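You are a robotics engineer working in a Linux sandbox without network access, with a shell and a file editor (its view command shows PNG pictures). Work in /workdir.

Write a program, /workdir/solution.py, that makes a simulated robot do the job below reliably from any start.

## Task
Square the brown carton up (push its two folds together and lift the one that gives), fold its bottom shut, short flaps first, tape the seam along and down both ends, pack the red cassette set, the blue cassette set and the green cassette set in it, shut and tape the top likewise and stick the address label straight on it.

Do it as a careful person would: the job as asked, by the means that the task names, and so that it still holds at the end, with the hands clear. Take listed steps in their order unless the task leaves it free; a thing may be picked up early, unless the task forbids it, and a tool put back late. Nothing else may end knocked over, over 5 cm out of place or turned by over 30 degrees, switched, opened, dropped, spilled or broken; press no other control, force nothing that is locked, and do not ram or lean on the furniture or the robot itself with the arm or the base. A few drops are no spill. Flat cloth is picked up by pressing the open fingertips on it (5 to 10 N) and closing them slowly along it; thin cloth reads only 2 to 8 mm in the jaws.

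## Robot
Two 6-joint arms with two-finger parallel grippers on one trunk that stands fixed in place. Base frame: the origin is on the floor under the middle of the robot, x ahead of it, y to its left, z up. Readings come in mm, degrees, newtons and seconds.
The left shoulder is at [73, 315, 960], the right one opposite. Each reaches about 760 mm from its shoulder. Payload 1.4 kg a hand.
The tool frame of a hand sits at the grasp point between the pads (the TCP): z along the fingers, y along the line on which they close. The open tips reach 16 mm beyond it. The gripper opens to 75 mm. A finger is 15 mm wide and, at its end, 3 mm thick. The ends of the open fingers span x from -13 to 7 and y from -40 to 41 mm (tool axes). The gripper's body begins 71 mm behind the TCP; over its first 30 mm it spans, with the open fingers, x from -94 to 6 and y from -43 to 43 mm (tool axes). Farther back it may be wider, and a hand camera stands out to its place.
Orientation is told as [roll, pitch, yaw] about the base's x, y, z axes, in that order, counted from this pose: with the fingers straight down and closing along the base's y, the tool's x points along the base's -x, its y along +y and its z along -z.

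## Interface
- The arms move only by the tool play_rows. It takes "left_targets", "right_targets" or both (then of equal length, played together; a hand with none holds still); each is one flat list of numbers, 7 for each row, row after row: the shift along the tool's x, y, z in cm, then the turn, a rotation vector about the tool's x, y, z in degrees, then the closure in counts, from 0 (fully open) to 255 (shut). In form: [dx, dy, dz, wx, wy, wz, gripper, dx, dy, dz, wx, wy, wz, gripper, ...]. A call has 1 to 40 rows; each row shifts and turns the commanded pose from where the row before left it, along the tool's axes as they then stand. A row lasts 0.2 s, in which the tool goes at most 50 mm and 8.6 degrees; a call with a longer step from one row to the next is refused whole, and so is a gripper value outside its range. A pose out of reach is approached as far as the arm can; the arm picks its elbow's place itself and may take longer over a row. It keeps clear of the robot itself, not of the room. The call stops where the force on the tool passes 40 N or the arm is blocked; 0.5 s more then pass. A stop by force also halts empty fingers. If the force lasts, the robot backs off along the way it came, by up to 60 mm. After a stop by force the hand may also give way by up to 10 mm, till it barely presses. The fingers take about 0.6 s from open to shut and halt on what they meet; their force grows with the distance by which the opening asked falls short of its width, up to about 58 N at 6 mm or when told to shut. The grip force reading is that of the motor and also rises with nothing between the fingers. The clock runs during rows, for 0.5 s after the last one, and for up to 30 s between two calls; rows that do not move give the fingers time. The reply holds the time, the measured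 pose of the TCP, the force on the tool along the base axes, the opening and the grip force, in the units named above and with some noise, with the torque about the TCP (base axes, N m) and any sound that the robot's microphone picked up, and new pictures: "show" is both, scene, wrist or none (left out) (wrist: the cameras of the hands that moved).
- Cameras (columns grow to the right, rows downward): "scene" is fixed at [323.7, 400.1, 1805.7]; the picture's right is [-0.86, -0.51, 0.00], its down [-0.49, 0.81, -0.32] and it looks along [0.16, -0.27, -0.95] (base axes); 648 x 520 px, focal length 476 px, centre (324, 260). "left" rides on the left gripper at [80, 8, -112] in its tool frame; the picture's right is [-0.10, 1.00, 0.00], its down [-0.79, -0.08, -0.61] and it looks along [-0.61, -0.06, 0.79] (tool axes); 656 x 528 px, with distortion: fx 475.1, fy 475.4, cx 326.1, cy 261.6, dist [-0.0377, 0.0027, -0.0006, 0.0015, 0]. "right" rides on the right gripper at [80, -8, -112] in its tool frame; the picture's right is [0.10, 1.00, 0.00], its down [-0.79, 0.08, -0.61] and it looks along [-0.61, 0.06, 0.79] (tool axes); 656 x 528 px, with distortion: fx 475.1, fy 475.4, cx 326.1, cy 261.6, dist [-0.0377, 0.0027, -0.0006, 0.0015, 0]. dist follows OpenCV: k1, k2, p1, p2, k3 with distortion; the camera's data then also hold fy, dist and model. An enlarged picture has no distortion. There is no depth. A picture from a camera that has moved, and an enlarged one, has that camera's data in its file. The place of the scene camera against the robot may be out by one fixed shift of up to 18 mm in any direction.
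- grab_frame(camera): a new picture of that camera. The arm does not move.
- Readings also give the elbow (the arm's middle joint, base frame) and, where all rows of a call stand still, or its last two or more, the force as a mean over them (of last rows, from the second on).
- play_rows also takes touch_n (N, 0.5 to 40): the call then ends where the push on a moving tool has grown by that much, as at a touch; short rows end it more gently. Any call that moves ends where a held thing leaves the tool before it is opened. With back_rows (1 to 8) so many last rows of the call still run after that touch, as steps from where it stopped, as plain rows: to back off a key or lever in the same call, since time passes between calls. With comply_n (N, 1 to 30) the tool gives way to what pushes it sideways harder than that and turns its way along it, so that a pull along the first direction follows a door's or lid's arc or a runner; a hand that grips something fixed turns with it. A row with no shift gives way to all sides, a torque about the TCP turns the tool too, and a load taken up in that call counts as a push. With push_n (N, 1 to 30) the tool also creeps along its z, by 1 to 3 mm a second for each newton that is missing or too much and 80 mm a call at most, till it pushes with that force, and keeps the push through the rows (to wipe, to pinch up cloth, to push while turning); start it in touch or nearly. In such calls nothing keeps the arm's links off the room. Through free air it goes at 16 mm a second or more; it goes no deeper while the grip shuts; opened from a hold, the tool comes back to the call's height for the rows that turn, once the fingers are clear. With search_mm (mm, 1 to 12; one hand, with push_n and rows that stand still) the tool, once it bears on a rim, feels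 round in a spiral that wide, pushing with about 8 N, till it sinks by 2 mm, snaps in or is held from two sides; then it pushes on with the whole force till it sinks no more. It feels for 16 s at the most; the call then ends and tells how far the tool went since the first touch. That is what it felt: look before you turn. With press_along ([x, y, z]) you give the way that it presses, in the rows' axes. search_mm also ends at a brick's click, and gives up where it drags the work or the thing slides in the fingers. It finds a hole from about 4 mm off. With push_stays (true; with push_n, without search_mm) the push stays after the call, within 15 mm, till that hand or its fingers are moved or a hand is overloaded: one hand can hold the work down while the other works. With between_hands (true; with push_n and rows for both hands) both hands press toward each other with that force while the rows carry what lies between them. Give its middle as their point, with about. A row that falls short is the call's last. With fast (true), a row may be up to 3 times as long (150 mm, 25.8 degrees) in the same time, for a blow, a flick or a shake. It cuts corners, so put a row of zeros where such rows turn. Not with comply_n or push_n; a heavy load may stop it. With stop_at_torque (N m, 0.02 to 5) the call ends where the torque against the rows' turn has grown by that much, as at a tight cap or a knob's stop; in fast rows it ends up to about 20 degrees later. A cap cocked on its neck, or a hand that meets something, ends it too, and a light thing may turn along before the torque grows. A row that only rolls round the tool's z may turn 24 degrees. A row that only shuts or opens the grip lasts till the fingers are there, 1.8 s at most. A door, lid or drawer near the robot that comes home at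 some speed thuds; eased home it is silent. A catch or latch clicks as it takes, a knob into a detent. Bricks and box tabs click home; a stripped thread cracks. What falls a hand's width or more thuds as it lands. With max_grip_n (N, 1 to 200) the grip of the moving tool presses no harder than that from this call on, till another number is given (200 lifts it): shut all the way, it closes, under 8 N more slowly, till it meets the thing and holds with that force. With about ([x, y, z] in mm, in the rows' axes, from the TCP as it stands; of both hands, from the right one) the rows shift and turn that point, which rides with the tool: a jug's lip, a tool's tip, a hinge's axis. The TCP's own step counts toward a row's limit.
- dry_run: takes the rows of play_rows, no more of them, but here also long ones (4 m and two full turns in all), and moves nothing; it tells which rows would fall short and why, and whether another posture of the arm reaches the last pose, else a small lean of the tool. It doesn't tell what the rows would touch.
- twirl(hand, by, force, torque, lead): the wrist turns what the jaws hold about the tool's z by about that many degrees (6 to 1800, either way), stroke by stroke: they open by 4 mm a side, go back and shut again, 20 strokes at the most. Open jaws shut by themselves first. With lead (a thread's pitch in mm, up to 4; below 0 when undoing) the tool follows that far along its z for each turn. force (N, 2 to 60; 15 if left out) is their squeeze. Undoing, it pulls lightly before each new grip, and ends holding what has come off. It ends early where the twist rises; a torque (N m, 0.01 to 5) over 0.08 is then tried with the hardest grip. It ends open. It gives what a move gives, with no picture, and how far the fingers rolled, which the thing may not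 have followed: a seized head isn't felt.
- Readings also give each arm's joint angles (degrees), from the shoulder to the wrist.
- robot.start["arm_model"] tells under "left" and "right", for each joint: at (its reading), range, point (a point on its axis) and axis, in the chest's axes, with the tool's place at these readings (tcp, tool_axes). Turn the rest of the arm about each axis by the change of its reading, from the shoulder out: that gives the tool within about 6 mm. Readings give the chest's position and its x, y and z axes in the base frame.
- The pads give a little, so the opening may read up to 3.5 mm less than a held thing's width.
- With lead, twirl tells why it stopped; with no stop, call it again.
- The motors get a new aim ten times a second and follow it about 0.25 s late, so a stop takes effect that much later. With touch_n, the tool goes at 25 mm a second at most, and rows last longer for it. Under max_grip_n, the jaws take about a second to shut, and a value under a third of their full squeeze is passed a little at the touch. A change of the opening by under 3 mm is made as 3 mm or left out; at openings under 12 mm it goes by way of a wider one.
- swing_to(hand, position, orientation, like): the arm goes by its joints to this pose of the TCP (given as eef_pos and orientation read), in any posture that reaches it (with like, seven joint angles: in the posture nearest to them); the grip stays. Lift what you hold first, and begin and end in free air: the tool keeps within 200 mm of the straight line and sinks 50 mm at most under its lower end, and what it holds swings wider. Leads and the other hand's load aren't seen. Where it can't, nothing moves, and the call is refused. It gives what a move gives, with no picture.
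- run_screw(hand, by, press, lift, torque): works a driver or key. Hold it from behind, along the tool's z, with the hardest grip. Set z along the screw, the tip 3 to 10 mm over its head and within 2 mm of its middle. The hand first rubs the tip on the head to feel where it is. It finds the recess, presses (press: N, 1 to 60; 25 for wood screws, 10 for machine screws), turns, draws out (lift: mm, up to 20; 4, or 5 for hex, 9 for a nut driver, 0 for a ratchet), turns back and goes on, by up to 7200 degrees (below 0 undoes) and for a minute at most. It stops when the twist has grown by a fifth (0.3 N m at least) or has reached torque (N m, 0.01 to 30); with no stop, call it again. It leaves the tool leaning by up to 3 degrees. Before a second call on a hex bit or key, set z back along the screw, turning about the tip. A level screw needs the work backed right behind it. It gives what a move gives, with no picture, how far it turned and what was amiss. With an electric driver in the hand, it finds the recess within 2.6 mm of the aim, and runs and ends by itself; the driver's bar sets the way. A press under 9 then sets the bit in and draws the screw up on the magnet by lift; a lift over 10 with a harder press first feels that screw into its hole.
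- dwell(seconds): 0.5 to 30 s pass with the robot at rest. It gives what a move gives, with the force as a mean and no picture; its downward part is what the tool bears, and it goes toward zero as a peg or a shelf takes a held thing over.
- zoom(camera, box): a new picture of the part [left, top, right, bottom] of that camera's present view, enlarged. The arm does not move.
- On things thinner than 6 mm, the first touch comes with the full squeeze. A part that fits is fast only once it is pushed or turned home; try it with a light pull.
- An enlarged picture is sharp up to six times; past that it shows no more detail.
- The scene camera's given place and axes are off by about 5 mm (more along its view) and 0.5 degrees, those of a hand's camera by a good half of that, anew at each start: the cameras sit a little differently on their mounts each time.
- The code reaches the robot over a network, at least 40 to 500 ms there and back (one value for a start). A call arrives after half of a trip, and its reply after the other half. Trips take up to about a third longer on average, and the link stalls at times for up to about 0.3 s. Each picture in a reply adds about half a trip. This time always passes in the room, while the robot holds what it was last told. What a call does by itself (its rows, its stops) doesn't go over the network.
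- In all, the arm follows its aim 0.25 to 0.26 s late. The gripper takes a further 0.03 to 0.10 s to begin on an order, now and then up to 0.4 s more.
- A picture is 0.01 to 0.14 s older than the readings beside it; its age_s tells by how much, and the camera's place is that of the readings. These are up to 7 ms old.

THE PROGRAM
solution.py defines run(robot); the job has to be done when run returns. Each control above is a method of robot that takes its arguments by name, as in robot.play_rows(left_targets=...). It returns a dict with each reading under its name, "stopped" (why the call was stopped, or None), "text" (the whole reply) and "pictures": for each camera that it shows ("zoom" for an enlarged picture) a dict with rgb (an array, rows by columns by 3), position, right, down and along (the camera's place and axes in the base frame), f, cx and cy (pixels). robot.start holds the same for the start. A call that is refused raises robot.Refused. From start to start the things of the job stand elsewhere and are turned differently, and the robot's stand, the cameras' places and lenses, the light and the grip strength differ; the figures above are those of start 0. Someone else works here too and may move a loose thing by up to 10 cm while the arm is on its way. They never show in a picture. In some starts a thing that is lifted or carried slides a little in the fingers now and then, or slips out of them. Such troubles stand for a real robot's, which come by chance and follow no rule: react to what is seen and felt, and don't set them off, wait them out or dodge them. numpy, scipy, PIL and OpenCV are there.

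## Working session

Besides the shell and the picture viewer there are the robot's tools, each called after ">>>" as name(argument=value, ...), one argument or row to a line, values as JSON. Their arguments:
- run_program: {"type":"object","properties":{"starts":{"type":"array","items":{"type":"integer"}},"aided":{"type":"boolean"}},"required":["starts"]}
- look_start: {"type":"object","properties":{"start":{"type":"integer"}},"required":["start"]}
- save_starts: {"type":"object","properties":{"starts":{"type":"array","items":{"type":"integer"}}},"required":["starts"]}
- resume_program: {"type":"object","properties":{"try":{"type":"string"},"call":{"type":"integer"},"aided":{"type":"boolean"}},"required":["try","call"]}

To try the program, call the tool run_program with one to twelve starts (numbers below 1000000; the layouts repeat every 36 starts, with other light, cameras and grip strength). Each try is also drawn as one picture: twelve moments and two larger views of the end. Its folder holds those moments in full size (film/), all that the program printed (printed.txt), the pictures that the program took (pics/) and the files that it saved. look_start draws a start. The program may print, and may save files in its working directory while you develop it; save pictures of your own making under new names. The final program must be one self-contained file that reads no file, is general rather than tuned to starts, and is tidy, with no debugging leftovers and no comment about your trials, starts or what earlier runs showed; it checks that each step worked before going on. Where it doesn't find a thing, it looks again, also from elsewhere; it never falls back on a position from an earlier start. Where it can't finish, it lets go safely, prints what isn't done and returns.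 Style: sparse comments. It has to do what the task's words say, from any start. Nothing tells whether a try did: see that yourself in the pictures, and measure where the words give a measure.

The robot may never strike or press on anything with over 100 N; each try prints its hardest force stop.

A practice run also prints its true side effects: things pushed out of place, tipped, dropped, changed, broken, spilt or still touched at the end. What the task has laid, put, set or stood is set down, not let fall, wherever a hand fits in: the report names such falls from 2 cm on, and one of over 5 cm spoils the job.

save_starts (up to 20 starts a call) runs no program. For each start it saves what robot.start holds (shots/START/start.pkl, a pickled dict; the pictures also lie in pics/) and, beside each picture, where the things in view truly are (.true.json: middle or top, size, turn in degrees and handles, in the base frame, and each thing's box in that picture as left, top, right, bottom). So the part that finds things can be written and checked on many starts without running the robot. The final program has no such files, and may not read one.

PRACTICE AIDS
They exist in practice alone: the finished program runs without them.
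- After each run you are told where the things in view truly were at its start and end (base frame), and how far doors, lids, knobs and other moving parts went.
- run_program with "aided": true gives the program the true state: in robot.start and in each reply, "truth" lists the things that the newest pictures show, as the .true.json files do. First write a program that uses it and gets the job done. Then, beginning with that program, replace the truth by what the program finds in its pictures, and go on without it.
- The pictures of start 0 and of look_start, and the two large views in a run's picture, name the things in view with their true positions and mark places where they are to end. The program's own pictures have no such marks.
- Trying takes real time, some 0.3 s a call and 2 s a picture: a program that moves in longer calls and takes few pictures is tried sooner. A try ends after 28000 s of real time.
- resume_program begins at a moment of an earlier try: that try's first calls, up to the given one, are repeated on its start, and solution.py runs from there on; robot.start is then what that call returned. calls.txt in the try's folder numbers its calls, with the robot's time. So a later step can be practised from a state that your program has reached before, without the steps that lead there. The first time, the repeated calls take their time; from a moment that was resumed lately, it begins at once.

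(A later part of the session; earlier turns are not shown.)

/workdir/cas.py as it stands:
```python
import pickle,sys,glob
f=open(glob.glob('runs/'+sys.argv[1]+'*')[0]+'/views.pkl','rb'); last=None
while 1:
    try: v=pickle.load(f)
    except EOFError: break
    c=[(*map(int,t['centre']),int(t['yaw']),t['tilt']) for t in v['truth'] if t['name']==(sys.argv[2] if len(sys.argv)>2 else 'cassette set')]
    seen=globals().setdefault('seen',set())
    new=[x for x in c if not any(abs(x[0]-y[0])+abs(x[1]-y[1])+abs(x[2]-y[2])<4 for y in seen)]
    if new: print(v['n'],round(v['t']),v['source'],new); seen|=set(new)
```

```bash
cd /workdir && cat src/carry.py; cat src/pack.py
```

```text
LEANS = 0, 11, -11, 22, -22
STRAIGHT_DOWN = np.outer((85, 12, 0), Z)


def cassette_grips(shifts, tilts=(0, 7, 14, 25)):
    """The tool's poses in a cassette set's frame."""
    grips = list(itertools.product(shifts, sorted({*tilts, *(-t for t in tilts)}), (1, -1)))
    return (np.array([vec(shift, 0, 26) for shift, _, _ in grips]),
            np.array([frame(vec(sin(tilt), 0, -cos(tilt)), Y * flip) for _, tilt, flip in grips]))


def leaning(grips, lean):
    """The grips with the fingers leaning across the set, which tilts into line with them as they close."""
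    return grips[0] - vec(0, 14 * sin(lean), 17 * abs(sin(lean))), rot(X, lean) @ grips[1]


def from_above(thing, grips, way):
    ps = thing.middle + grips[0] @ thing.axes.T
    return ps[:, None] + way, repeated(thing.axes @ grips[1], len(way))


def putting_scores(a, goal, grips, way, obstacles):
    return a.score('left', *from_above(goal, grips, way), 46, obstacles, other=False)


def taking_scores(b, colour, grips, leans=LEANS):
    way, around = np.outer((0, 30, 70), Z), b.blocks(colour)
    return np.array([b.a.score('left', *from_above(b.things[colour], leaning(grips, lean), way), 56 + abs(lean) / 2, around, other=False)
                     for lean in leans])


def cassette_again(b, colour, views, least=0.58):
    """A cassette set as it stands or lies now, first sought where it was; or None."""
    old, others, masked = b.things[colour], b.solids(colour), b.blocks('carton', 'feeder', *ORDER)
    yaw, found, best = bearing(old.axes[:, 0]), None, least
    for form, anywhere in itertools.product((cassette, toppled), (False, True)):
        for guess in cassette_guesses(views, colour, form, others, masked) if anywhere else [(*old.middle[:2], yaw)]:
            k, support, _ = fit(lambda k: [form(*k)], (*guess, 0), (6, 6, 4, 1.5), views, colour, others, 6)
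            if support > best:
                found, best = form(*k[:2], yaw + wrap(k[2] - yaw, 180)), support + 0.05
            if best > 0.88:
                return found
    return found


def seek_cassette(b, colour):
    b.things[colour] = b.search(f'{colour} cassette set', lambda views: cassette_again(b, colour, views), b.things[colour].middle, ['left'])


def stays_put(b, colour):
    """With the left hand over a cassette set: finds it again and returns whether it is about as it was."""
    old = b.things[colour]
    now = cassette_again(b, colour, [b.e.hand('left'), b.e.scene(old.middle, 380)])
    if now is None:
        seek_cassette(b, colour)
        return False
    b.things[colour] = now
    return norm(now.middle - old.middle) < 12 and norm(rotvec(old.axes.T @ now.axes)) < 10


def glance(b):
    """Notes where the cassette sets, the gun and the feeder are if the fixed camera shows them elsewhere."""
    views = [b.e.scene(vec(470, y, TABLE), 600) for y in (300, -300)]
    for colour in (c for c in ORDER if c in b.things):
        now = cassette_again(b, colour, views, 0.68)
        if now is not None and norm(now.middle - b.things[colour].middle) > 15:
            note('glance', colour, b.things[colour].middle, now.middle)
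            b.things[colour] = now
    for again, old, keep in ((gun_again, b.gun, b.set_gun), (label_again, b.label, b.set_label)):
        pose = again(b, views)
        if pose is not None and 15 < norm(pose[:2] - old[:2]) < 130:
            note('glance', old, pose)
            keep(pose)


def hold_cassette(a, grip):
    centres = (np.array(list(itertools.product((-42, 0, 42), (0,), (-20, 20)))) - grip[0]) @ grip[1]
    a.hold('left', np.column_stack([centres, np.full(6, 23)]), 1.7, -grip[0] @ grip[1])


def lose_cassette(b, colour, grip):
    """Finds a set that has slipped out of the fingers, and whatever it may have struck."""
    a = b.a
    b.things[colour] = cassette(*a.point('left')[:2], bearing(a.pose('left')[1] @ grip[1][0]))
    a.hold('left', None)
    a.grip('left', 47)
    a.shift('left', Z * np.clip(TABLE + 160 - a.point('left')[2], 0, 100), speed=20)
    seek_cassette(b, colour)
    glance(b)


def scooping(thing, grip, side):
    """A toppled set all but fills the jaws: one finger goes down beside it and nudges it along while the other comes down."""
    finger, poses = vec(0, 37.5 * side * np.sign(grip[1][2, 1]), 16), []
    for beside, up, roll in ((12, 70, 22), (12, 6, 22), (-5, 6, 22), (-9, 6, 12), (-13, 6, 0), (-13, 0, 0)):
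        R = rot(X, side * roll) @ grip[1]
        poses.append(holding((thing.middle, thing.axes), (grip[0] + grip[1] @ finger + vec(0, up, side * beside) - R @ finger, R)))
    return poses


def righting_plan(b, colour):
    """The grip on a toppled set, the side it is scooped from, and the place where it is rolled nearly upright."""
    a, thing, around = b.a, b.things[colour], b.blocks(colour)
    score = lambda poses: a.score('left', *(np.array([x]) for x in zip(*poses)), 75, around[1:], around[:1], False)[0]
    grips = [(vec(0, 16 * cos(tilt), 0), frame(vec(sin(tilt), -cos(tilt), 0), Z * flip)) for tilt in (0, 18, -18, 35, -35, 48, -48) for flip in (1, -1)]
    (grip, side), taking = first_good(itertools.product(grips, (1, -1)), [lambda option: score(scooping(thing, *option))], 5)
    places, outlines = parking_places(b, floor_taken([b.things['carton']]))
    places = sorted(itertools.compress(places, gap(outlines, around[1:]) > 45), key=lambda p: norm(p.middle - thing.middle))

    def way(place, roll):
        p, R = holding((place.middle, place.axes @ rot(X, 14) @ rot(Y, roll)), grip)
        return [(p + Z * 60, R), (p, R), (p - R[:, 2] * 55, R)]

    ways = (way(turned, roll) for place in places[::3] for turned in either_way(place) for roll in (0, 180))
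    poses, putting = first_good(ways, [score], 5)
    note('right', colour, taking, putting, grip[1][:, 2], poses and poses[1][0])
    if min(taking, putting) < -2:
        raise Trouble(f'the toppled {colour} cassette set is out of reach')
    return grip, side, poses


def right_cassette(b, colour):
    """Stands a toppled cassette set on its long edge again."""
    a, (grip, side, (over, down, away)) = b.a, righting_plan(b, colour)
    a.closure['left'] = 0
    a.reach('left', *scooping(b.things[colour], grip, side)[0], b.blocks())
    a.level('left')
    if not stays_put(b, colour):
        return
    poses = scooping(b.things[colour], grip, side)
    a.move('left', *poses[0])
    a.play({'left': through(poses[:2], 12) + through(poses[1:], 3, 2.5)})
    note('scooped', a.lag('left'))
    gripped = 66 < a.grip('left', 0, max_grip_n=14) < 74
    note('gripped', a.opening('left'))
    if not gripped:
        a.grip('left', 75)
        a.move('left', *poses[0], speed=10)
        return seek_cassette(b, colour)
    hold_cassette(a, grip)
    try:
        a.shift('left', Z * 35, speed=10)
        a.travel('left', *over, b.blocks(colour))
        a.level('left')
        a.move('left', *down, speed=6)
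    except Slipped:
        return lose_cassette(b, colour, grip)
    a.hold('left', None)
    b.things[colour] = cassette(*a.point('left')[:2], bearing(down[1] @ grip[1][0]))
    a.grip('left', 75)
    a.move('left', *away, speed=6)
    seek_cassette(b, colour)


def pick_cassette(b, colour, goals, way, obstacles, grips):
    """Grips a cassette set so that it can be set down at one of the goals; returns that goal and the grip, or None."""
    a, putting = b.a, np.array([putting_scores(b.a, g, grips, way, obstacles) for g in goals])[:, None]
    awkward = 6 * np.abs(grips[1][:, 0, 2]) + np.abs(grips[0][:, 0]) / 6 + np.abs(LEANS)[:, None] / 2.5
    for _ in range(8):
        thing = b.things[colour]
        if thing.axes[2, 2] < 0.5:
            right_cassette(b, colour)
            continue
        scores = np.minimum(taking_scores(b, colour, grips) - 2, putting)
        table = np.minimum(scores, 7) * 3 - awkward - 0.3 * np.arange(len(goals))[:, None, None]
        g, i, k = np.unravel_index(np.argmax(table), table.shape)
        note('pick', colour, g, LEANS[i], grips[0][k], grips[1][k][:, 2], scores[g, i, k], goals[g].middle[:2])
        if scores[g, i, k] < -1:
            return None
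        grip, width = (grips[0][k], grips[1][k]), 56 + abs(LEANS[i]) / 2
        p, R = holding((thing.middle, thing.axes), leaning(grip, LEANS[i]))
        a.closure['left'] = counts(width)
        a.reach('left', p + Z * 70, R, b.blocks())
        if not stays_put(b, colour):
            continue
        p, R = holding((b.things[colour].middle, b.things[colour].axes), leaning(grip, LEANS[i]))
        a.move('left', p + Z * 45, R)
        if not a.move('left', p, speed=12) and 30 < a.grip('left', 0, max_grip_n=14) < 42 + abs(LEANS[i]) / 1.5:
            hold_cassette(a, grip)
            return goals[g], grip
        a.grip('left', width)
        a.move('left', p + Z * 70, R)
        seek_cassette(b, colour)
    raise Trouble(f'the {colour} cassette set could not be gripped')


def lower_cassette(b, colour, stops, ready):
    """Takes the held set down by the stops; returns whether it got there, and else lifts it out again."""
    a = b.a
    a.travel('left', *stops[0], b.blocks(colour), margin=26)
    a.level('left')
    if not ready():
        return False
    stopped = a.play({'left': through(stops[:-1], 16) + glide(stops[-2], (stops[-1][0] - Z * 2, stops[-1][1]), 4)})
    note('put', a.lag('left'), a.opening('left'), a.reply['left_grasp_force'])
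    left = stops[-1][0] - a.pose('left')[0]
    if norm(left) < 14 or not stopped and norm(left[:2]) < 8 and norm(left) < 19:
        return True
    a.play({'left': through([a.pose('left')] + [stop for stop in stops[::-1] if stop[0][2] > a.pose('left')[0][2]], 16)})
    return False


def move_cassette(b, colour, goals, way, obstacles, grips, ready=lambda: True):
    """Carries a cassette set to one of the goals, to which way leads down; returns False if no grip serves.

    If the goal is not ready or free, the set goes back to where it stood."""
    a = b.a
    for _ in range(4):
        picked = pick_cassette(b, colour, goals, way, obstacles, grips)
        if picked is None:
            return False
        (goal, grip), home = picked, a.aim['left']
        p, R = holding((goal.middle, goal.axes), grip)
        stops = [(p + offset, R) for offset in way]
        try:
            a.shift('left', Z * 35, speed=10)
            if not lower_cassette(b, colour, stops, ready):
                goal, stops = None, [(home[0] + offset, home[1]) for offset in STRAIGHT_DOWN]
                lower_cassette(b, colour, stops, lambda: True)
        except Slipped:
            lose_cassette(b, colour, grip)
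            continue
        a.hold('left', None)
        a.grip('left', 47)
        a.play({'left': through(stops[::-1], 22)})
        if goal is None:
            raise Trouble(f'the place for the {colour} cassette set is not free')
        b.things[colour] = goal
        return True
    raise Trouble(f'the {colour} cassette set keeps slipping')


def floor_taken(blocks, plans=()):
    """The cells of the table that the blocks take, and the hands where their plans bring them as low as a cassette set."""
    taken = np.any([block.distance(GROUND + Z * (block.middle[2] - TABLE)) < 0 for block in blocks], 0).astype(np.uint8)
    for plan in plans:
        for side, path in plan.items():
            balls = arm_balls(side, inverse(side, *path)[0], 48).reshape(-1, 4)
            for *centre, radius in balls[balls[:, 2] - balls[:, 3] < TABLE + CASSETTE[2] + 12]:
                cv2.circle(taken, [int(i) for i in cells(vec(*centre))[::-1]], int(radius / CELL + 0.5), 1, -1)
    return taken > 0


def cells(points):
    index = np.clip(np.rint((points - GROUND[0, 0])[..., :2] / CELL).astype(int), 0, np.subtract(GROUND.shape[:2], 1))
    return index[..., 0], index[..., 1]


def room_from(taken, outlines):
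    return ndimage.distance_transform_edt(~taken, CELL)[cells(outlines[..., :3])].min(-1)


def parking_places(b, taken):
    """Free places at which the left hand can set a cassette set down and pick it up again, and their outlines."""
    grid = itertools.product(np.arange(b.table[0] + 32, 660, 20), np.arange(-100, 780, 20), range(0, 180, 30))
    places = [cassette(*pose) for pose in grid]
    outlines, reach = np.array([outline(p) for p in places]), np.array([p.middle - FOOT['left'] for p in places]) * (1, 1, 0)
    radial = np.abs((unit(reach) * [p.axes[:, 0] for p in places]).sum(1))
    free = ((room_from(taken, outlines) > 22) & (gap(outlines, b.blocks(*ORDER)[1:]) > 36) & (inside(b.table, outlines, (12, 18)).min(-1) > 0)
            & (norm(reach) > 235) & (norm(reach) < 475 + 55 * radial))
    return [p for p, ok in zip(places, free) if ok], outlines[free]


def clear_away(b, taken, wanted=None, also=()):
    """Sets the cassette sets that stand on taken cells down elsewhere, and off the wanted cells if it can be.

    Returns whether any was moved."""
    waiting = [c for c in ORDER if c in b.things]
    todo = sorted((c for c in waiting if c in also or room_from(taken, outline(b.things[c])) < 10), key=lambda c: -b.things[c].middle[1])
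    if not todo:
        return False
    b.a.park('right', b.blocks())
    places, outlines = parking_places(b, taken)
    apart = lambda blocks: gap(outlines, blocks) > 30
    lasting = room_from(taken if wanted is None else wanted, outlines) > 22
    for _ in range(8):
        colour, old = todo[0], b.things[todo[0]]
        free = np.flatnonzero(apart([b.things[c] for c in waiting if c != colour]))
        left = apart([b.things[c] for c in waiting if c not in todo]) * (1 + 3 * lasting) * (len(todo) > 1)
        cost = [norm(places[i].middle - old.middle) / 400 - 2 * lasting[i] - 3 * left @ apart([places[i]]) / (left.sum() + 1) for i in free]
        best = free[np.argsort(cost)]
        goals = [turned for i in (*best[:8], *best[8::9][:8]) for turned in either_way(places[i])]
        note('clear', colour, todo, len(places), len(free), lasting[free].sum())
        if goals and move_cassette(b, colour, goals, STRAIGHT_DOWN, b.blocks(colour), cassette_grips((0, -25, 25), (0, 12, 25, 38, 50))):
            todo.pop(0)
        else:
            todo = [c for c in waiting if c not in todo] + todo[1:] + todo[:1]
        if not todo:
            return True
    raise Trouble('there is no room for the cassette sets')


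def either_way(block):
    return [Block(block.middle, rot(Z, turn) @ block.axes, block.size) for turn in (0, 180)]
SLOTS, SHIFTS = (51, 0, -51), (-28, -18, 18, 28)


def slots(box, along):
    """A cassette set standing across the carton, either way round."""
    return either_way(cassette(*box.at(along, 0, 0)[:2], bearing(box.axes[:, 1]), 5))


def way_in(box, along):
    """Down between the flaps at the carton's near end, then over to the slot."""
    back = box.axes[:, 0] * min(0, -45 - along)
    return np.array([back + Z * 178, back + Z * 130, back + Z * 85, Z * 80, Z * 45, Z * 12, Z * 0])


def packing_score(a, box, blocks):
    grips = cassette_grips(SHIFTS)
    return min(putting_scores(a, slots(box, along)[0], grips, way_in(box, along), blocks + box.plates()).max() for along in SLOTS)


def in_box(b, colour, views):
    """How many square millimetres of that colour the views show inside the carton."""
    within_walls = b.box.body(False).distance(GROUND + Z * 50) < -6
    return max(np.nansum(plan_of([view], colour, 76, b.box.plates())[within_walls]) * CELL ** 2 for view in views)


def pack(b):
    a = b.a
    packable = lambda box: packing_score(a, box, b.blocks('carton', *ORDER)) + 2
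    for colour, along in list(zip(ORDER, SLOTS))[len(b.packed):]:
        if packable(b.box) < 2.5:
            carry_box(b, best_carry(b, near(b.turning + (-15, 25, 0)), 0, packable))
        a.park('right', b.blocks())
        for _ in range(3):
            if move_cassette(b, colour, slots(b.box, along), way_in(b.box, along), b.blocks('carton', *ORDER) + b.box.plates(),
                             cassette_grips(SHIFTS), lambda: not b.box_moved(['left'])):
                break
            clear_away(b, floor_taken([Block(b.box.middle, b.box.axes, (280, 230, 9))]), also=[colour])
        else:
            raise Trouble(f'the {colour} cassette set is out of reach')
        del b.things[colour]
        b.packed.append(colour)
        b.see_box((6, 3, 0.5, 3))
        area = in_box(b, colour, [b.e.scene(b.box.middle), b.e.hand('left')])
        note('packed', colour, area, [(t['centre'], t['yaw'], t['tilt']) for t in thing('cassette set')])
        if area < 1000 and not FAKE:
            raise Trouble(f'the {colour} cassette set is not in the carton')
```

```bash
cd /workdir && for s in 32 33; do echo "=== $s"; python3 cas.py 081_start$s; grep -n -E '>>|TROUBLE|STOP|heard|GAVE' runs/081_start$s/log.txt | cut -c1-200; done
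```

```text
=== 32
1 0 scene [(431, 311, 776, -128, 0), (246, 271, 776, -126, 0), (374, 481, 776, 114, 0)]
123 233 left [(297, 420, 776, -60, 0), (334, 251, 762, -159, 84)]
141 257 left [(393, 295, 762, -133, 84)]
194 333 left [(394, 300, 762, -132, 84)]
225 390 left [(384, 327, 758, -136, 90)]
411 709 left [(418, 323, 758, 151, 90)]
431 750 left [(538, 424, 758, 150, 90)]
456 798 left [(272, 62, 758, 150, 90)]
1:>> 0 find the things
3:>> 1 find room to work
9:>> 2 make room
21:>> 3 open the carton
36:>> 4 stand it up
44:>> 5 square it
52:>> 6 fold the bottom shut
72:>> 7 tape the bottom
84:   call 338 heard: rip
89:   call 342 heard: rip
94:   call 346 heard: rip
99:   call 350 heard: rip
104:   call 358 heard: rip, rip, rip, rip, rip
107:   call 360 heard: rip
112:   call 364 heard: rip
117:   call 368 heard: rip
120:   call 370 heard: snap
128:>> 8 turn it over
142:TROUBLE Trouble('the toppled blue cassette set is out of reach') turn_over clear_away move_cassette pick_cassette right_cassette righting_plan
147:TROUBLE Trouble('the toppled blue cassette set is out of reach') turn_over clear_away move_cassette pick_cassette right_cassette righting_plan
152:TROUBLE Trouble('the toppled blue cassette set is out of reach') turn_over clear_away move_cassette pick_cassette right_cassette righting_plan
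153:GAVE UP the toppled blue cassette set is out of reach
=== 33
1 0 scene [(263, 234, 776, -149, 0), (279, 441, 776, 160, 0), (465, 360, 776, 47, 0)]
123 234 left [(473, 466, 776, 61, 0)]
472 801 left [(273, 240, 776, -149, 0)]
513 866 left [(391, 43, 971, 94, 1)]
521 884 left [(486, 49, 783, 95, 0)]
541 910 left [(393, 45, 959, 94, 0)]
549 926 left [(437, 46, 780, 93, 0)]
570 956 left [(599, 131, 758, -25, 90)]
1:>> 0 find the things
3:>> 1 find room to work
9:>> 2 make room
20:>> 3 open the carton
34:>> 4 stand it up
42:>> 5 square it
50:>> 6 fold the bottom shut
70:>> 7 tape the bottom
86:   call 345 heard: rip, rip
91:   call 349 heard: rip
96:   call 353 heard: rip
101:   call 361 heard: rip, rip, rip, rip, rip
104:   call 363 heard: rip
109:   call 367 heard: rip
114:   call 371 heard: rip
117:   call 373 heard: snap
125:>> 8 turn it over
161:>> 9 pack it
163:STOP 794.3 stopped in row 4 (left hand): the held thing left the tool; the commanded pose is now the measured one
165:TROUBLE NoWay('the left arm cannot get to its place') pack move_cassette lower_cassette travel travel_path
181:   call 565 heard: thud
182:STOP 950.5 stopped in row 15 (left hand): the held thing left the tool; the commanded pose is now the measured one
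184:TROUBLE Trouble('the toppled green cassette set is out of reach') pack move_cassette pick_cassette right_cassette righting_plan
188:TROUBLE Trouble('the toppled green cassette set is out of reach') pack move_cassette pick_cassette right_cassette righting_plan
189:GAVE UP the toppled green cassette set is out of reach
```

```bash
cd /workdir && sed -n '1,22p' runs/081_start32/log.txt | cut -c1-220; echo ...; sed -n '128,153p' runs/081_start32/log.txt | cut -c1-200; echo; sed -n '161,189p' runs/081_start33/log.txt | cut -c1-220; ls runs/081_start32; cat pv.py
```

```text
>> 0 find the things
== checkpoint 0 call 94 t 145.4 cpu 31.6
>> 1 find room to work
spot 8 [485. -10. -30.]
turning (435 40 7) 5
standing 7 [430. -15. -30.]
opening [460. 135. -90.] 7
== checkpoint 1 call 94 t 145.4 cpu 48.8
>> 2 make room
  seen [360.1  27.6 747.7] -90.4 3.3 [0. 0. 0. 0.] | W 2.0  ([365.   30.  746.5]) ((-90.0 0))
bring [360.5  97.5 -90.4] [460. 135. -90.] False 10
clear red (red) 618 202 202
pick red 0 0 [ 0.  0. 26.] [ 0.  0. -1.] 13.0 [289.5 420. ]
put [-0.6 -0.2 -2.9] 36.3 14.9
slide 13.8 [360.5  97.5 -90.4] [460. 135. -90.]
moved? [-1.4  1.6  3.  -0. ] 92.6 1890
  seen [447.7  59.7 747.6] -91.0 3.2 [0. 0. 0. 0.] | W 2.0  ([453.   63.  746.5]) ((-90.0 0))
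glance red [289.5 420.  776. ] [284.8 417.7 758.5]
bring [448.9 129.6 -91. ] [460. 135. -90.] True 1
== checkpoint 2 call 146 t 258.6 cpu 65.1
>> 3 open the carton
bring [448.9 129.6 -91. ] [460. 135. -90.] True 1
...
>> 8 turn it over
glance blue [240.1 269.6 776. ] [380.2 322.9 758.5]
clear blue (blue) 930 264 264
right blue 5 1.0 [ 0.31 -0.95  0.  ] [382.1 267.2 779.7]
scooped [-1.1  1.6 -0.7]
gripped 71.0
right blue 5 1.4 [ 0. -1.  0.] [501.7 366.6 779.9]
scooped [ 2.3  0.9 -1.3]
gripped 71.0
right blue 5 1.0 [ 0.31 -0.95  0.  ] [296.9 112.8 779.7]
scooped [-0.3  1.6 -1.4]
gripped 71.0
resync left [ 0.8 -1.1  2.2 -5.3 -0.8  4.5]
right blue -2.5 1.4 [ 0. -1.  0.] [501.7 366.6 779.9]
TROUBLE Trouble('the toppled blue cassette set is out of reach') turn_over clear_away move_cassette pick_cassette right_cassette righting_plan
  lift 0.7 (90.4)
  seen [488.1  -7.3 859. ] -25.3 87.2 [90. 90. 90. 90.] | W 87.7 Bb:90 Fb:90 Lb:90 Rb:90 Ft:1 ([494.5  -5.5 859. ]) ((-26.0 90))
clear blue (blue) 847 263 263
right blue -2.5 1.4 [ 0. -1.  0.] [516.1 292.2 779.9]
TROUBLE Trouble('the toppled blue cassette set is out of reach') turn_over clear_away move_cassette pick_cassette right_cassette righting_plan
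  lift 0.6 (89.0)
  seen [487.5  -6.7 859. ] -26.1 86.6 [88.7 96.2 92.8 86.5] | W 87.7 Bb:90 Fb:90 Lb:90 Rb:90 Ft:1 ([494.5  -5.5 859. ]) ((-26.0 90))
clear blue (blue) 847 263 263
right blue -2.5 1.4 [ 0. -1.  0.] [521.7 426.6 779.9]
TROUBLE Trouble('the toppled blue cassette set is out of reach') turn_over clear_away move_cassette pick_cassette right_cassette righting_plan
GAVE UP the toppled blue cassette set is out of reach

>> 9 pack it
pick red 0 0 [28.  0. 26.] [-0.42  0.   -0.91] -1.0 [482.9  42.3]
STOP 794.3 stopped in row 4 (left hand): the held thing left the tool; the commanded pose is now the measured one
pick red 0 0 [28.  0. 26.] [-0.42  0.   -0.91] -1.0 [482.9  42.3]
TROUBLE NoWay('the left arm cannot get to its place') pack move_cassette lower_cassette travel travel_path
  lift 1.4 (87.8)
  seen [431.6  40.2 789.2] 3.7 92.3 [-0.6  1.1  0.6  0.2] | W 87.7 Bb:90 Fb:90 Rb:90 ([437.5  45.5 790. ]) ((-176.0 90))
pick red 1 22 [-18.   0.  26.] [ 0.12  0.   -0.99] 1.0 [482.5  43.5]
moved? [-0.5  1.   1.7  0.2] 97.2 1060
put [ 0.7 -0.1 -3.7] 36.4 13.8
  lift -0.7 (81.3)
  seen [432.9  40.3 789.2] 3.4 92.6 [-0.37  0.51  0.39 -0.03] | W 87.7 Bb:90 Fb:90 Rb:90 ([437.5  45.5 790. ]) ((-176.0 90))
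packed red 4139.6 (((486.0 49.0 783.0) 95.0 0) ((279.0 441.0 776.0) 160.0 0) ((473.0 466.0 776.0) 61.0 0))
pick blue 0 0 [28.  0. 26.] [-0.24  0.   -0.97] 6.1 [432.9  40.3]
moved? [-1.5  0.1  0.6  0.3] 96.4 1110
put [ 1.3  1.  -1.4] 36.3 15.1
  lift -0.5 (85.7)
  seen [433.1  40.7 789.2] 3.5 92.7 [-0.25  0.64  0.62 -0.48] | W 87.7 Bb:90 Fb:90 Rb:90 ([437.5  45.5 790. ]) ((-176.0 90))
packed blue 2725.0 (((487.0 49.0 783.0) 95.0 0) ((437.0 46.0 780.0) 93.0 0) ((473.0 466.0 776.0) 61.0 0))
pick green 1 0 [-18.   0.  26.] [ 0.24  0.   -0.97] 1.2 [382.2  37.6]
   call 565 heard: thud
STOP 950.5 stopped in row 15 (left hand): the held thing left the tool; the commanded pose is now the measured one
right green -2.6 1.0 [ 0.31 -0.95  0.  ] [316.7 567.4 779.7]
TROUBLE Trouble('the toppled green cassette set is out of reach') pack move_cassette pick_cassette right_cassette righting_plan
  lift 1.1 (82.9)
  seen [431.9  41.5 789.2] 4.0 91.3 [-0.3  0.5  1.5 -1.6] | W 87.7 Bb:90 Fb:90 Rb:90 ([437.5  45.5 790. ]) ((-176.0 90))
right green -2.7 1.0 [ 0.31 -0.95  0.  ] [396.9 547.2 779.7]
TROUBLE Trouble('the toppled green cassette set is out of reach') pack move_cassette pick_cassette right_cassette righting_plan
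GAVE UP the toppled green cassette set is out of reach
calls.txt
ck_0.pkl
ck_1.pkl
ck_2.pkl
ck_3.pkl
ck_4.pkl
ck_5.pkl
ck_6.pkl
ck_7.pkl
film
film.png
log.txt
pics
printed.txt
solution.py
views.pkl
from tools import *
# pv.py RUN COLS W from to [kind] : montage of pictures by number
d=glob.glob('runs/'+sys.argv[1]+'*')[0]; n=lambda f:int(os.path.basename(f).split('_')[0])
fs=[f for f in sorted(glob.glob(d+'/pics/*.png'),key=n) if int(sys.argv[4])<=n(f)<=int(sys.argv[5]) and (len(sys.argv)<7 or any(k in f for k in sys.argv[6:]))]
ims=[]
for f in fs[:16]:
    im=(255*(np.array(Image.open(f).convert('RGB'))/255.)**.7).astype(np.uint8); cv2.putText(im,os.path.basename(f)[:-4],(4,22),0,.8,(255,255,0),2); ims.append(im)
print(len(fs)); grid(ims,int(sys.argv[2]),int(sys.argv[3]))
```

```bash
cd /workdir && cat runs/081_start32/printed.txt | head; sed -n '95,126p' runs/081_start32/calls.txt | cut -c1-200; ls runs/081_start32/pics | awk -F_ '$1>90 && $1<150' | tr '\n' ' '
```

```text
95 178.5 s play_rows
96 181.9 s play_rows
97 183.1 s dwell
98 183.2 s grab_frame
99 184.5 s dwell
100 184.6 s grab_frame
101 184.9 s zoom
102 185.8 s zoom
103 186.1 s zoom
104 192.2 s play_rows
105 196.7 s play_rows
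106 197.9 s dwell
107 198.0 s grab_frame
108 198.3 s zoom
109 199.4 s play_rows
110 200.8 s play_rows
111 202.9 s play_rows
112 204.4 s play_rows
113 207.9 s play_rows
114 209.0 s play_rows
115 210.1 s play_rows
116 212.6 s play_rows
117 213.9 s play_rows
118 215.6 s play_rows
119 222.9 s play_rows
120 225.7 s play_rows
121 231.7 s play_rows
122 232.8 s dwell
123 233.0 s grab_frame
124 234.2 s dwell
125 234.4 s grab_frame
126 234.7 s zoom
091_right.json 091_right.png 094_right.json 094_right.png 098_right.json 098_right.png 101_right.json 101_right.png 103_right.json 103_right.png 107_right.json 107_right.png 111_right.json 111_right.png 113_right.json 113_right.png 119_left.json 119_left.png 121_right.json 121_right.png 122_zoom.json 122_zoom.png 123_zoom.json 123_zoom.png 124_zoom.json 124_zoom.png 129_left.json 129_left.png 130_zoom.json 130_zoom.png 148_left.json 148_left.png 
```

```bash
cd /workdir && python3 pv.py 081_start32 4 400 94 128
```

```text
12
```

View /tmp/m.png

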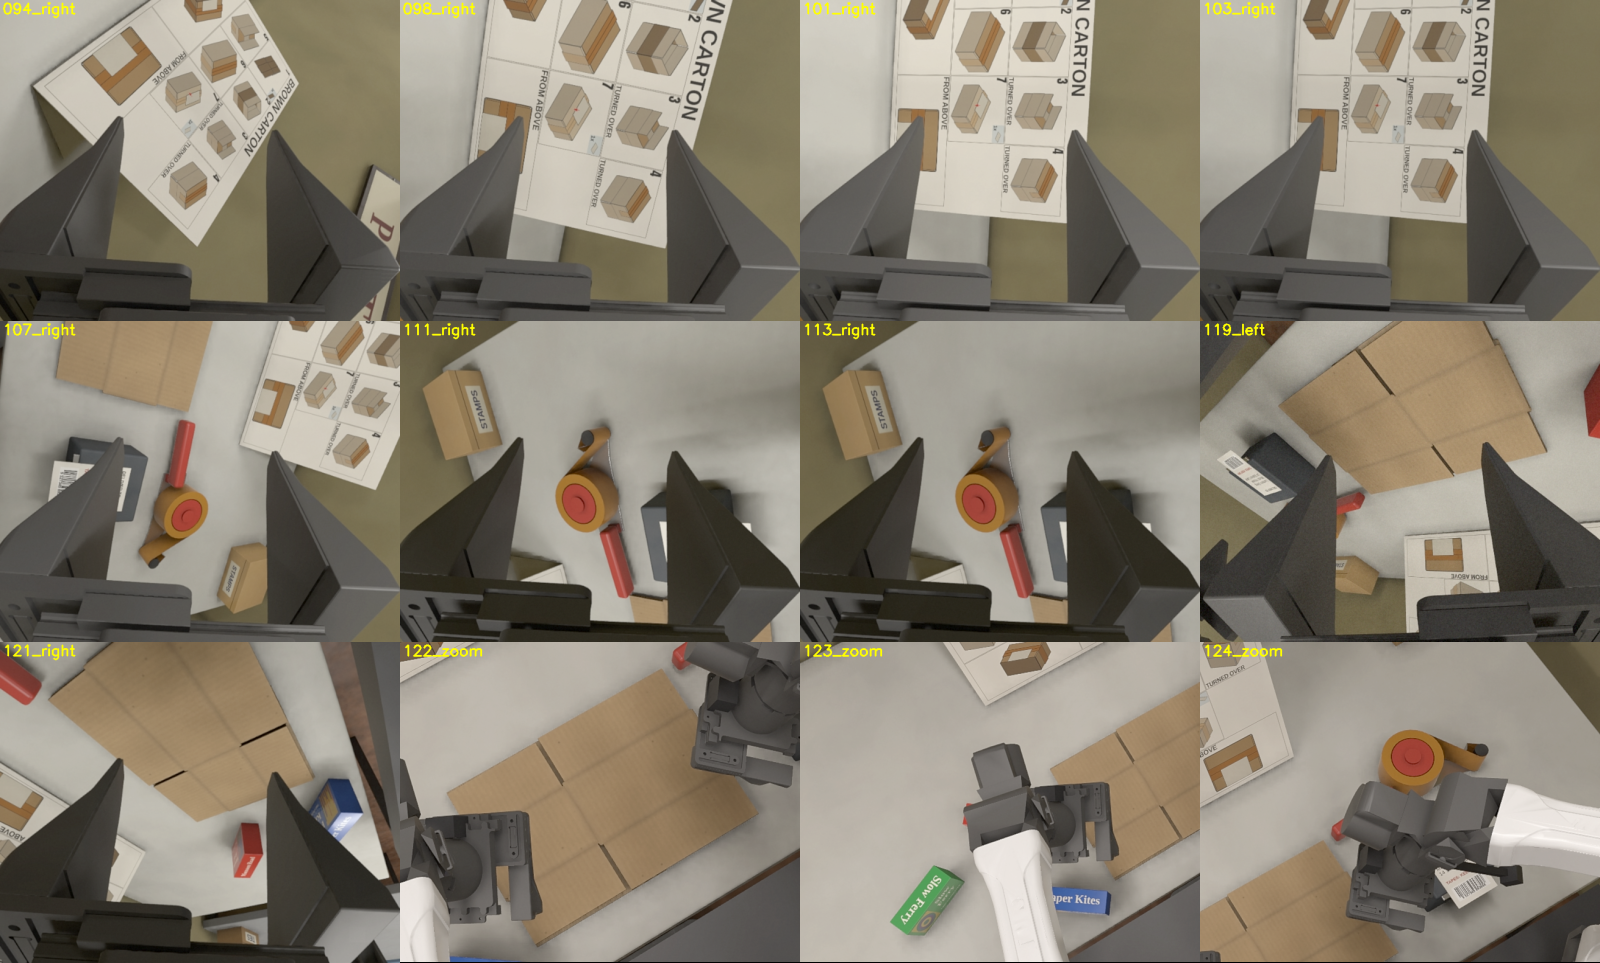

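```bash
cd /workdir && python3 pv.py 081_start32 4 400 129 175
```

```text
12
```

View /tmp/m.png

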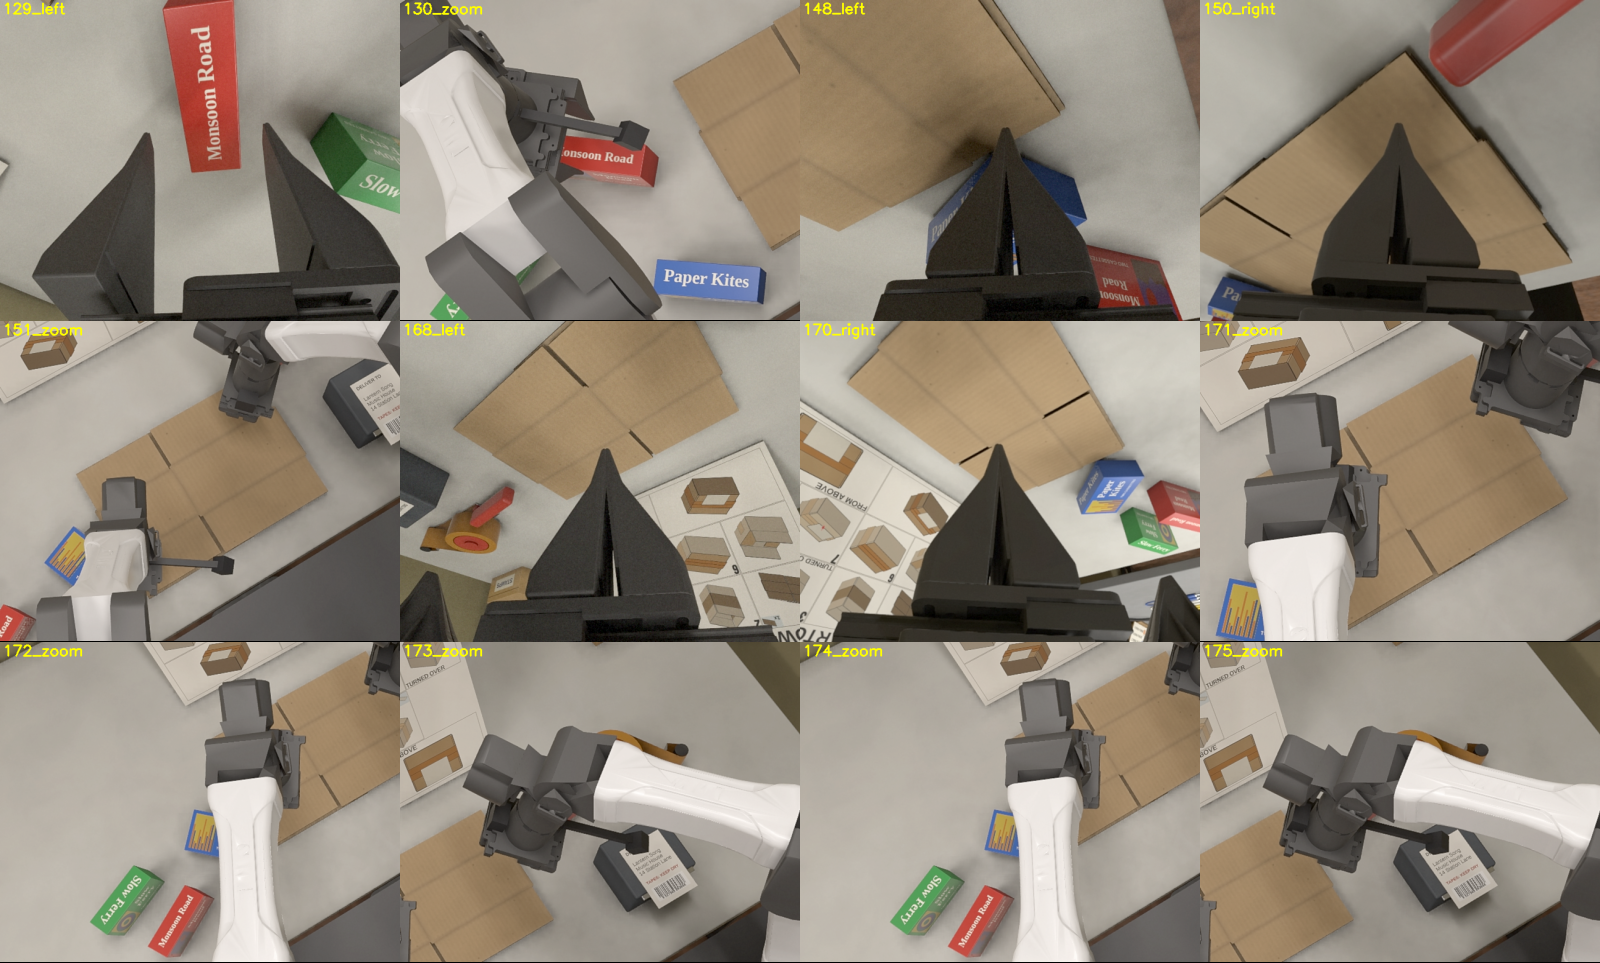

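```bash
cd /workdir && cat runs/081_start27/log.txt | cut -c1-220; cat src/find.py; sed -n '/def survey/,$p' src/eyes.py
```

```text
>> 0 find the things
resync left [-0.   0.7 -1.7  1.7 -0.2  0.1]
resync left [ 0.3 -1.7  3.2 -1.9  0.7 -0.1]
resync left [ 0.2 -0.   0.6 -1.6  0.3 -0.5]
resync left [-0.4  1.  -1.6  1.7 -0.6  0. ]
resync left [ 2.8 -1.6  1.5 -2.   0.9  3.6]
TROUBLE Trouble('the label is not to be seen') take_stock found
  seen [349.7  44.4 746.1] -89.5 2 [0. 0. 0. 0.] | W 2.0  ([355.   46.  746.5]) ((-89.0 0))
resync left [-0.1  0.6 -2.3  1.9  0.2 -0.8]
TROUBLE Trouble('the carton is not to be seen') take_stock found
  seen [349.   45.3 746.2] -89.5 2.0 [0. 0. 0. 0.] | W 2.0  ([355.   46.  746.5]) ((-89.0 0))
TROUBLE Trouble('the carton is not to be seen') take_stock found
GAVE UP the carton is not to be seen
LABEL = vec(76, 114)


def gun_parts(x, y, yaw):
    """The handle and the roll of the gun as it lies on its side."""
    at = lambda *local: vec(x, y, TABLE) + rot(Z, yaw) @ vec(*local)
    return [Block(at(-89.5, -20, 29), yaw, (130, 24, 32)), Block(at(35, 8, 29), yaw, (80, 80, 50))]


def label_sheet(x, y, yaw, height=75.0):
    return Block((x, y, TABLE + height), rot(Z, yaw) @ np.column_stack([Z, X, Y]), (0.2, *LABEL))


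def find_table(views):
    """The table's near edge and its left and right ends."""
    grey = np.nan_to_num(plan_of(views, 'paper', 0)) > 0.5
    xs, ys = GROUND[:, 0, 0], GROUND[0, :, 1]
    near = np.argmax(grey[:, np.abs(ys) < 450].mean(1) > 0.25)
    ends = ys[ndimage.binary_opening(grey[near + 10:near + 70].mean(0) > 0.5, np.ones(15))]
    return xs[near] - CELL / 2, ends.max(), ends.min()


def inside(table, points, margin=(0, 0)):
    """How far the points lie within the table's edges, less a margin at its near edge and at its ends."""
    near, left, right = table
    return np.minimum(points[..., 0] - near - margin[0], np.minimum(left - points[..., 1], points[..., 1] - right) - margin[1])


def find_leaflet(marks):
    marks = marks[(marks[:, 2] > TABLE + 85) & (marks[:, 0] > 540) & (np.abs(marks[:, 1]) < 600)]
    if len(marks) < 30:
        raise Trouble('the leaflet is not to be seen')
    feet = marks[:, :2] - np.outer(marks[:, 2] - TABLE, (0.577, 0))
    line = least_squares(lambda k: k[0] + k[1] * feet[:, 1] - feet[:, 0], (np.median(feet[:, 0]), 0), loss='cauchy', f_scale=4).x
    y = np.percentile(marks[np.abs(line[0] + line[1] * feet[:, 1] - feet[:, 0]) < 8, 1], (1, 99)).mean() - 18
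    return easel((line[0] + line[1] * y, y), bearing((line[1], 1)), 470)


def find_flat(views, others=()):
    """The flat carton's (x, y, yaw) and how far it seems to lie over the table."""
    shape = lambda k: lying(*k[:3], lift=k[3]).plates()
    guesses = [(*(p[:2] - 70 * heading(p[2])[:2]), p[2], 0) for p in locate([(plan_of(views, 'card', 10, others), (340, 240))], count=2)]
    values = best_fit(shape, guesses, (7, 7, 2, 6), views, 'card', others, 12)
    if values is None:
        return None
    middle = vec(*values[:2], TABLE + values[3] + 11) + 70 * heading(values[2])

    def slots(yaw):
        lines = middle + np.array(list(itertools.product((-105, -85, -65, 65, 85, 105), range(-40, -19), (0,))))[:, (1, 0, 2)] @ rot(Z, yaw).T
        tones, free = (np.concatenate([v.sample(image(v), lines.reshape(6, -1, 3)) for v in views])
                       for image in (lambda v: v.tones()[..., 1], lambda v: v.free))
        return np.mean((np.median(tones, 1) - tones.min(1))[free.min(1) > 0.9].tolist() or 0.2)

    yaw = wrap(max((values[2], values[2] + 180), key=slots))
    return best_fit(shape, [(*(middle - 70 * heading(yaw))[:2], yaw, values[3])], (2, 2, 1, 3), views, 'card', others, 12)


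def elsewhere(views, box, others):
    """Where on the table an opened carton in that state may be."""
    body = box.body()
    level, top = np.flatnonzero(np.abs(body.axes[2]) < 0.5), 2 * (body.middle[2] - TABLE)
    for place in locate([(plan_of(views, 'card', share * top, others), body.size[level]) for share in (0.1, 0.4, 0.7)], count=2):
        R = rot(Z, wrap(place[2] - bearing(body.axes[:, level[0]]), 180))
        yield box.but(middle=vec(*place[:2], body.middle[2]) + R @ (box.middle - body.middle), axes=R @ box.axes)


def find_gun(views, others=()):
    guesses = locate([(plan_of(views, 'red', 57, others), (62, 62), (35, 8)), (plan_of(views, 'red', 42, others), (130, 24), (-90, -20)),
                      (plan_of(views, 'tape', 53, others), (100, 100), (35, 8))], 360, 1, 0.3)
    return best_fit(lambda k: gun_parts(*k)[:1], guesses, (4, 4, 3), views, 'red', [*others, *(gun_parts(*g)[1] for g in guesses)], 4, least=0.4)


def find_label(views, table, others=()):
    """The label as it lies on its feeder."""
    dark = plan_of(views, 'dark', 72, others) * (inside(table, GROUND, (10, 70)) > 0), (120, 118), (0, 26)
    light = ndimage.grey_closing(np.nan_to_num(plan_of(views, 'paper', 75, others)), 3), LABEL
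    guesses = [g for g in locate([dark, dark, light], 360, 8) if abs(wrap(g[2] + 90)) < 75]
    return best_fit(lambda k: [label_sheet(*k)], guesses, (6, 6, 4), views, 'paper', others, 4)


def cassette_guesses(views, colour, form, others, masked):
    """Where a set may stand or lie; a lying one shows a picture in other colours."""
    clear = np.all([b.distance(GROUND + Z * 30) > 0 for b in [TABLE_TOP, *masked]], 0)
    if form is cassette:
        return locate([(plan_of(views, colour, height, others) * clear, CASSETTE[:2]) for height in (70, 45)])
    own = np.nan_to_num(plan_of(views, colour, 30, others)) * clear
    covered = (1 - plan_of(views, 'paper', 30, others)) * ndimage.maximum_filter(ndimage.uniform_filter(own, 3), 19)
    return locate([(own, CASSETTE[::2]), *[(covered * clear, CASSETTE[::2])] * 3])


def find_cassette(views, colour, others=(), masked=()):
    """A cassette set that stands on its long edge."""
    guesses = [(*g, 0) for g in cassette_guesses(views, colour, cassette, others, masked)]
    return best_fit(lambda k: [cassette(*k)], guesses, (8, 8, 5, 3), views, colour, others, 6)
    def survey(self):
        """Looks at the leaflet and the table from many postures and corrects the models of arms and cameras.

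        Returns the views of the table and the marks that were seen."""
        a, views, tables, middle = self.a, [], [], vec(780, -50, 890)
        room = [Block((600, 0, TABLE), 0, (1200, 2400, 190)), easel((570, 0), 90, 1200)]
        for side in SIDES:
            a.park(side, room)
        self.whole = self.scene()
        scenes = [self.whole] + [self.scene(vec(450, y, TABLE), 480) for y in (-380, 0, 380)]
        for rolls in ((-25, 25), (-130, -95, -60, -20, 20, 60, 95, 130), (-110, -40, 40, 110), (-80, 0, 80)):
            for side in SIDES:
                s = SIGN[side]
                for roll in rolls:
                    azimuth, dip, distance = a.random.uniform((-5, 8, 330), (50, 50, 560))
                    views.append(self.look(side, middle, room, azimuth * s, dip, distance, roll))
                for x, y, azimuth in ((340, 40, 45), (520, 130, 20), (520, 480, -15), (330, 380, -10)) if len(rolls) == 8 else ():
                    tables.append(self.look(side, vec(x, -y * s, TABLE), room, azimuth * s, 72, 600))
                a.park(side, room)
            if len(rolls) == 2:
                middle = rough_middle(views, middle)
                scenes.append(self.scene(middle, 520))
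                continue
            errors, marks, shares = calibrate(scenes, views + tables)
            if all(sum(n >= 15 for v, n in zip(views + tables, shares[1:]) if v.source == s) >= 8 for s in SIDES):
                break
        for source, error in errors.items():
            self.error[source] = error[:6]
        for side in SIDES:
            ZERO[side], FOOT[side] = errors[side][6:12], FOOT[side] + errors[side][12:]
        self.balance([self.place(v) for v in scenes + tables])
        a.resume()
        return [self.place(v) for v in scenes + tables], marks

    def balance(self, views):
        """Takes each camera's white from the grey table."""
        points = GROUND[40:86:3, 80:250:3]
        for source in self.white:
            seen = np.concatenate([v.sample(v.rgb, points)[v.sample(v.free, points) > 0.9] for v in views if v.source == source])
            self.white[source] = np.median(seen[seen.min(1) > 0.75 * np.percentile(seen.min(1), 85)], 0)

    def shift(self, d, views):
        """Moves the origin of the whole model."""
        for side in SIDES:
            FOOT[side] = FOOT[side] + d
        self.error['scene'][:3] += d
        self.a.resume()
        for view in views:
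            self.place(view)
```

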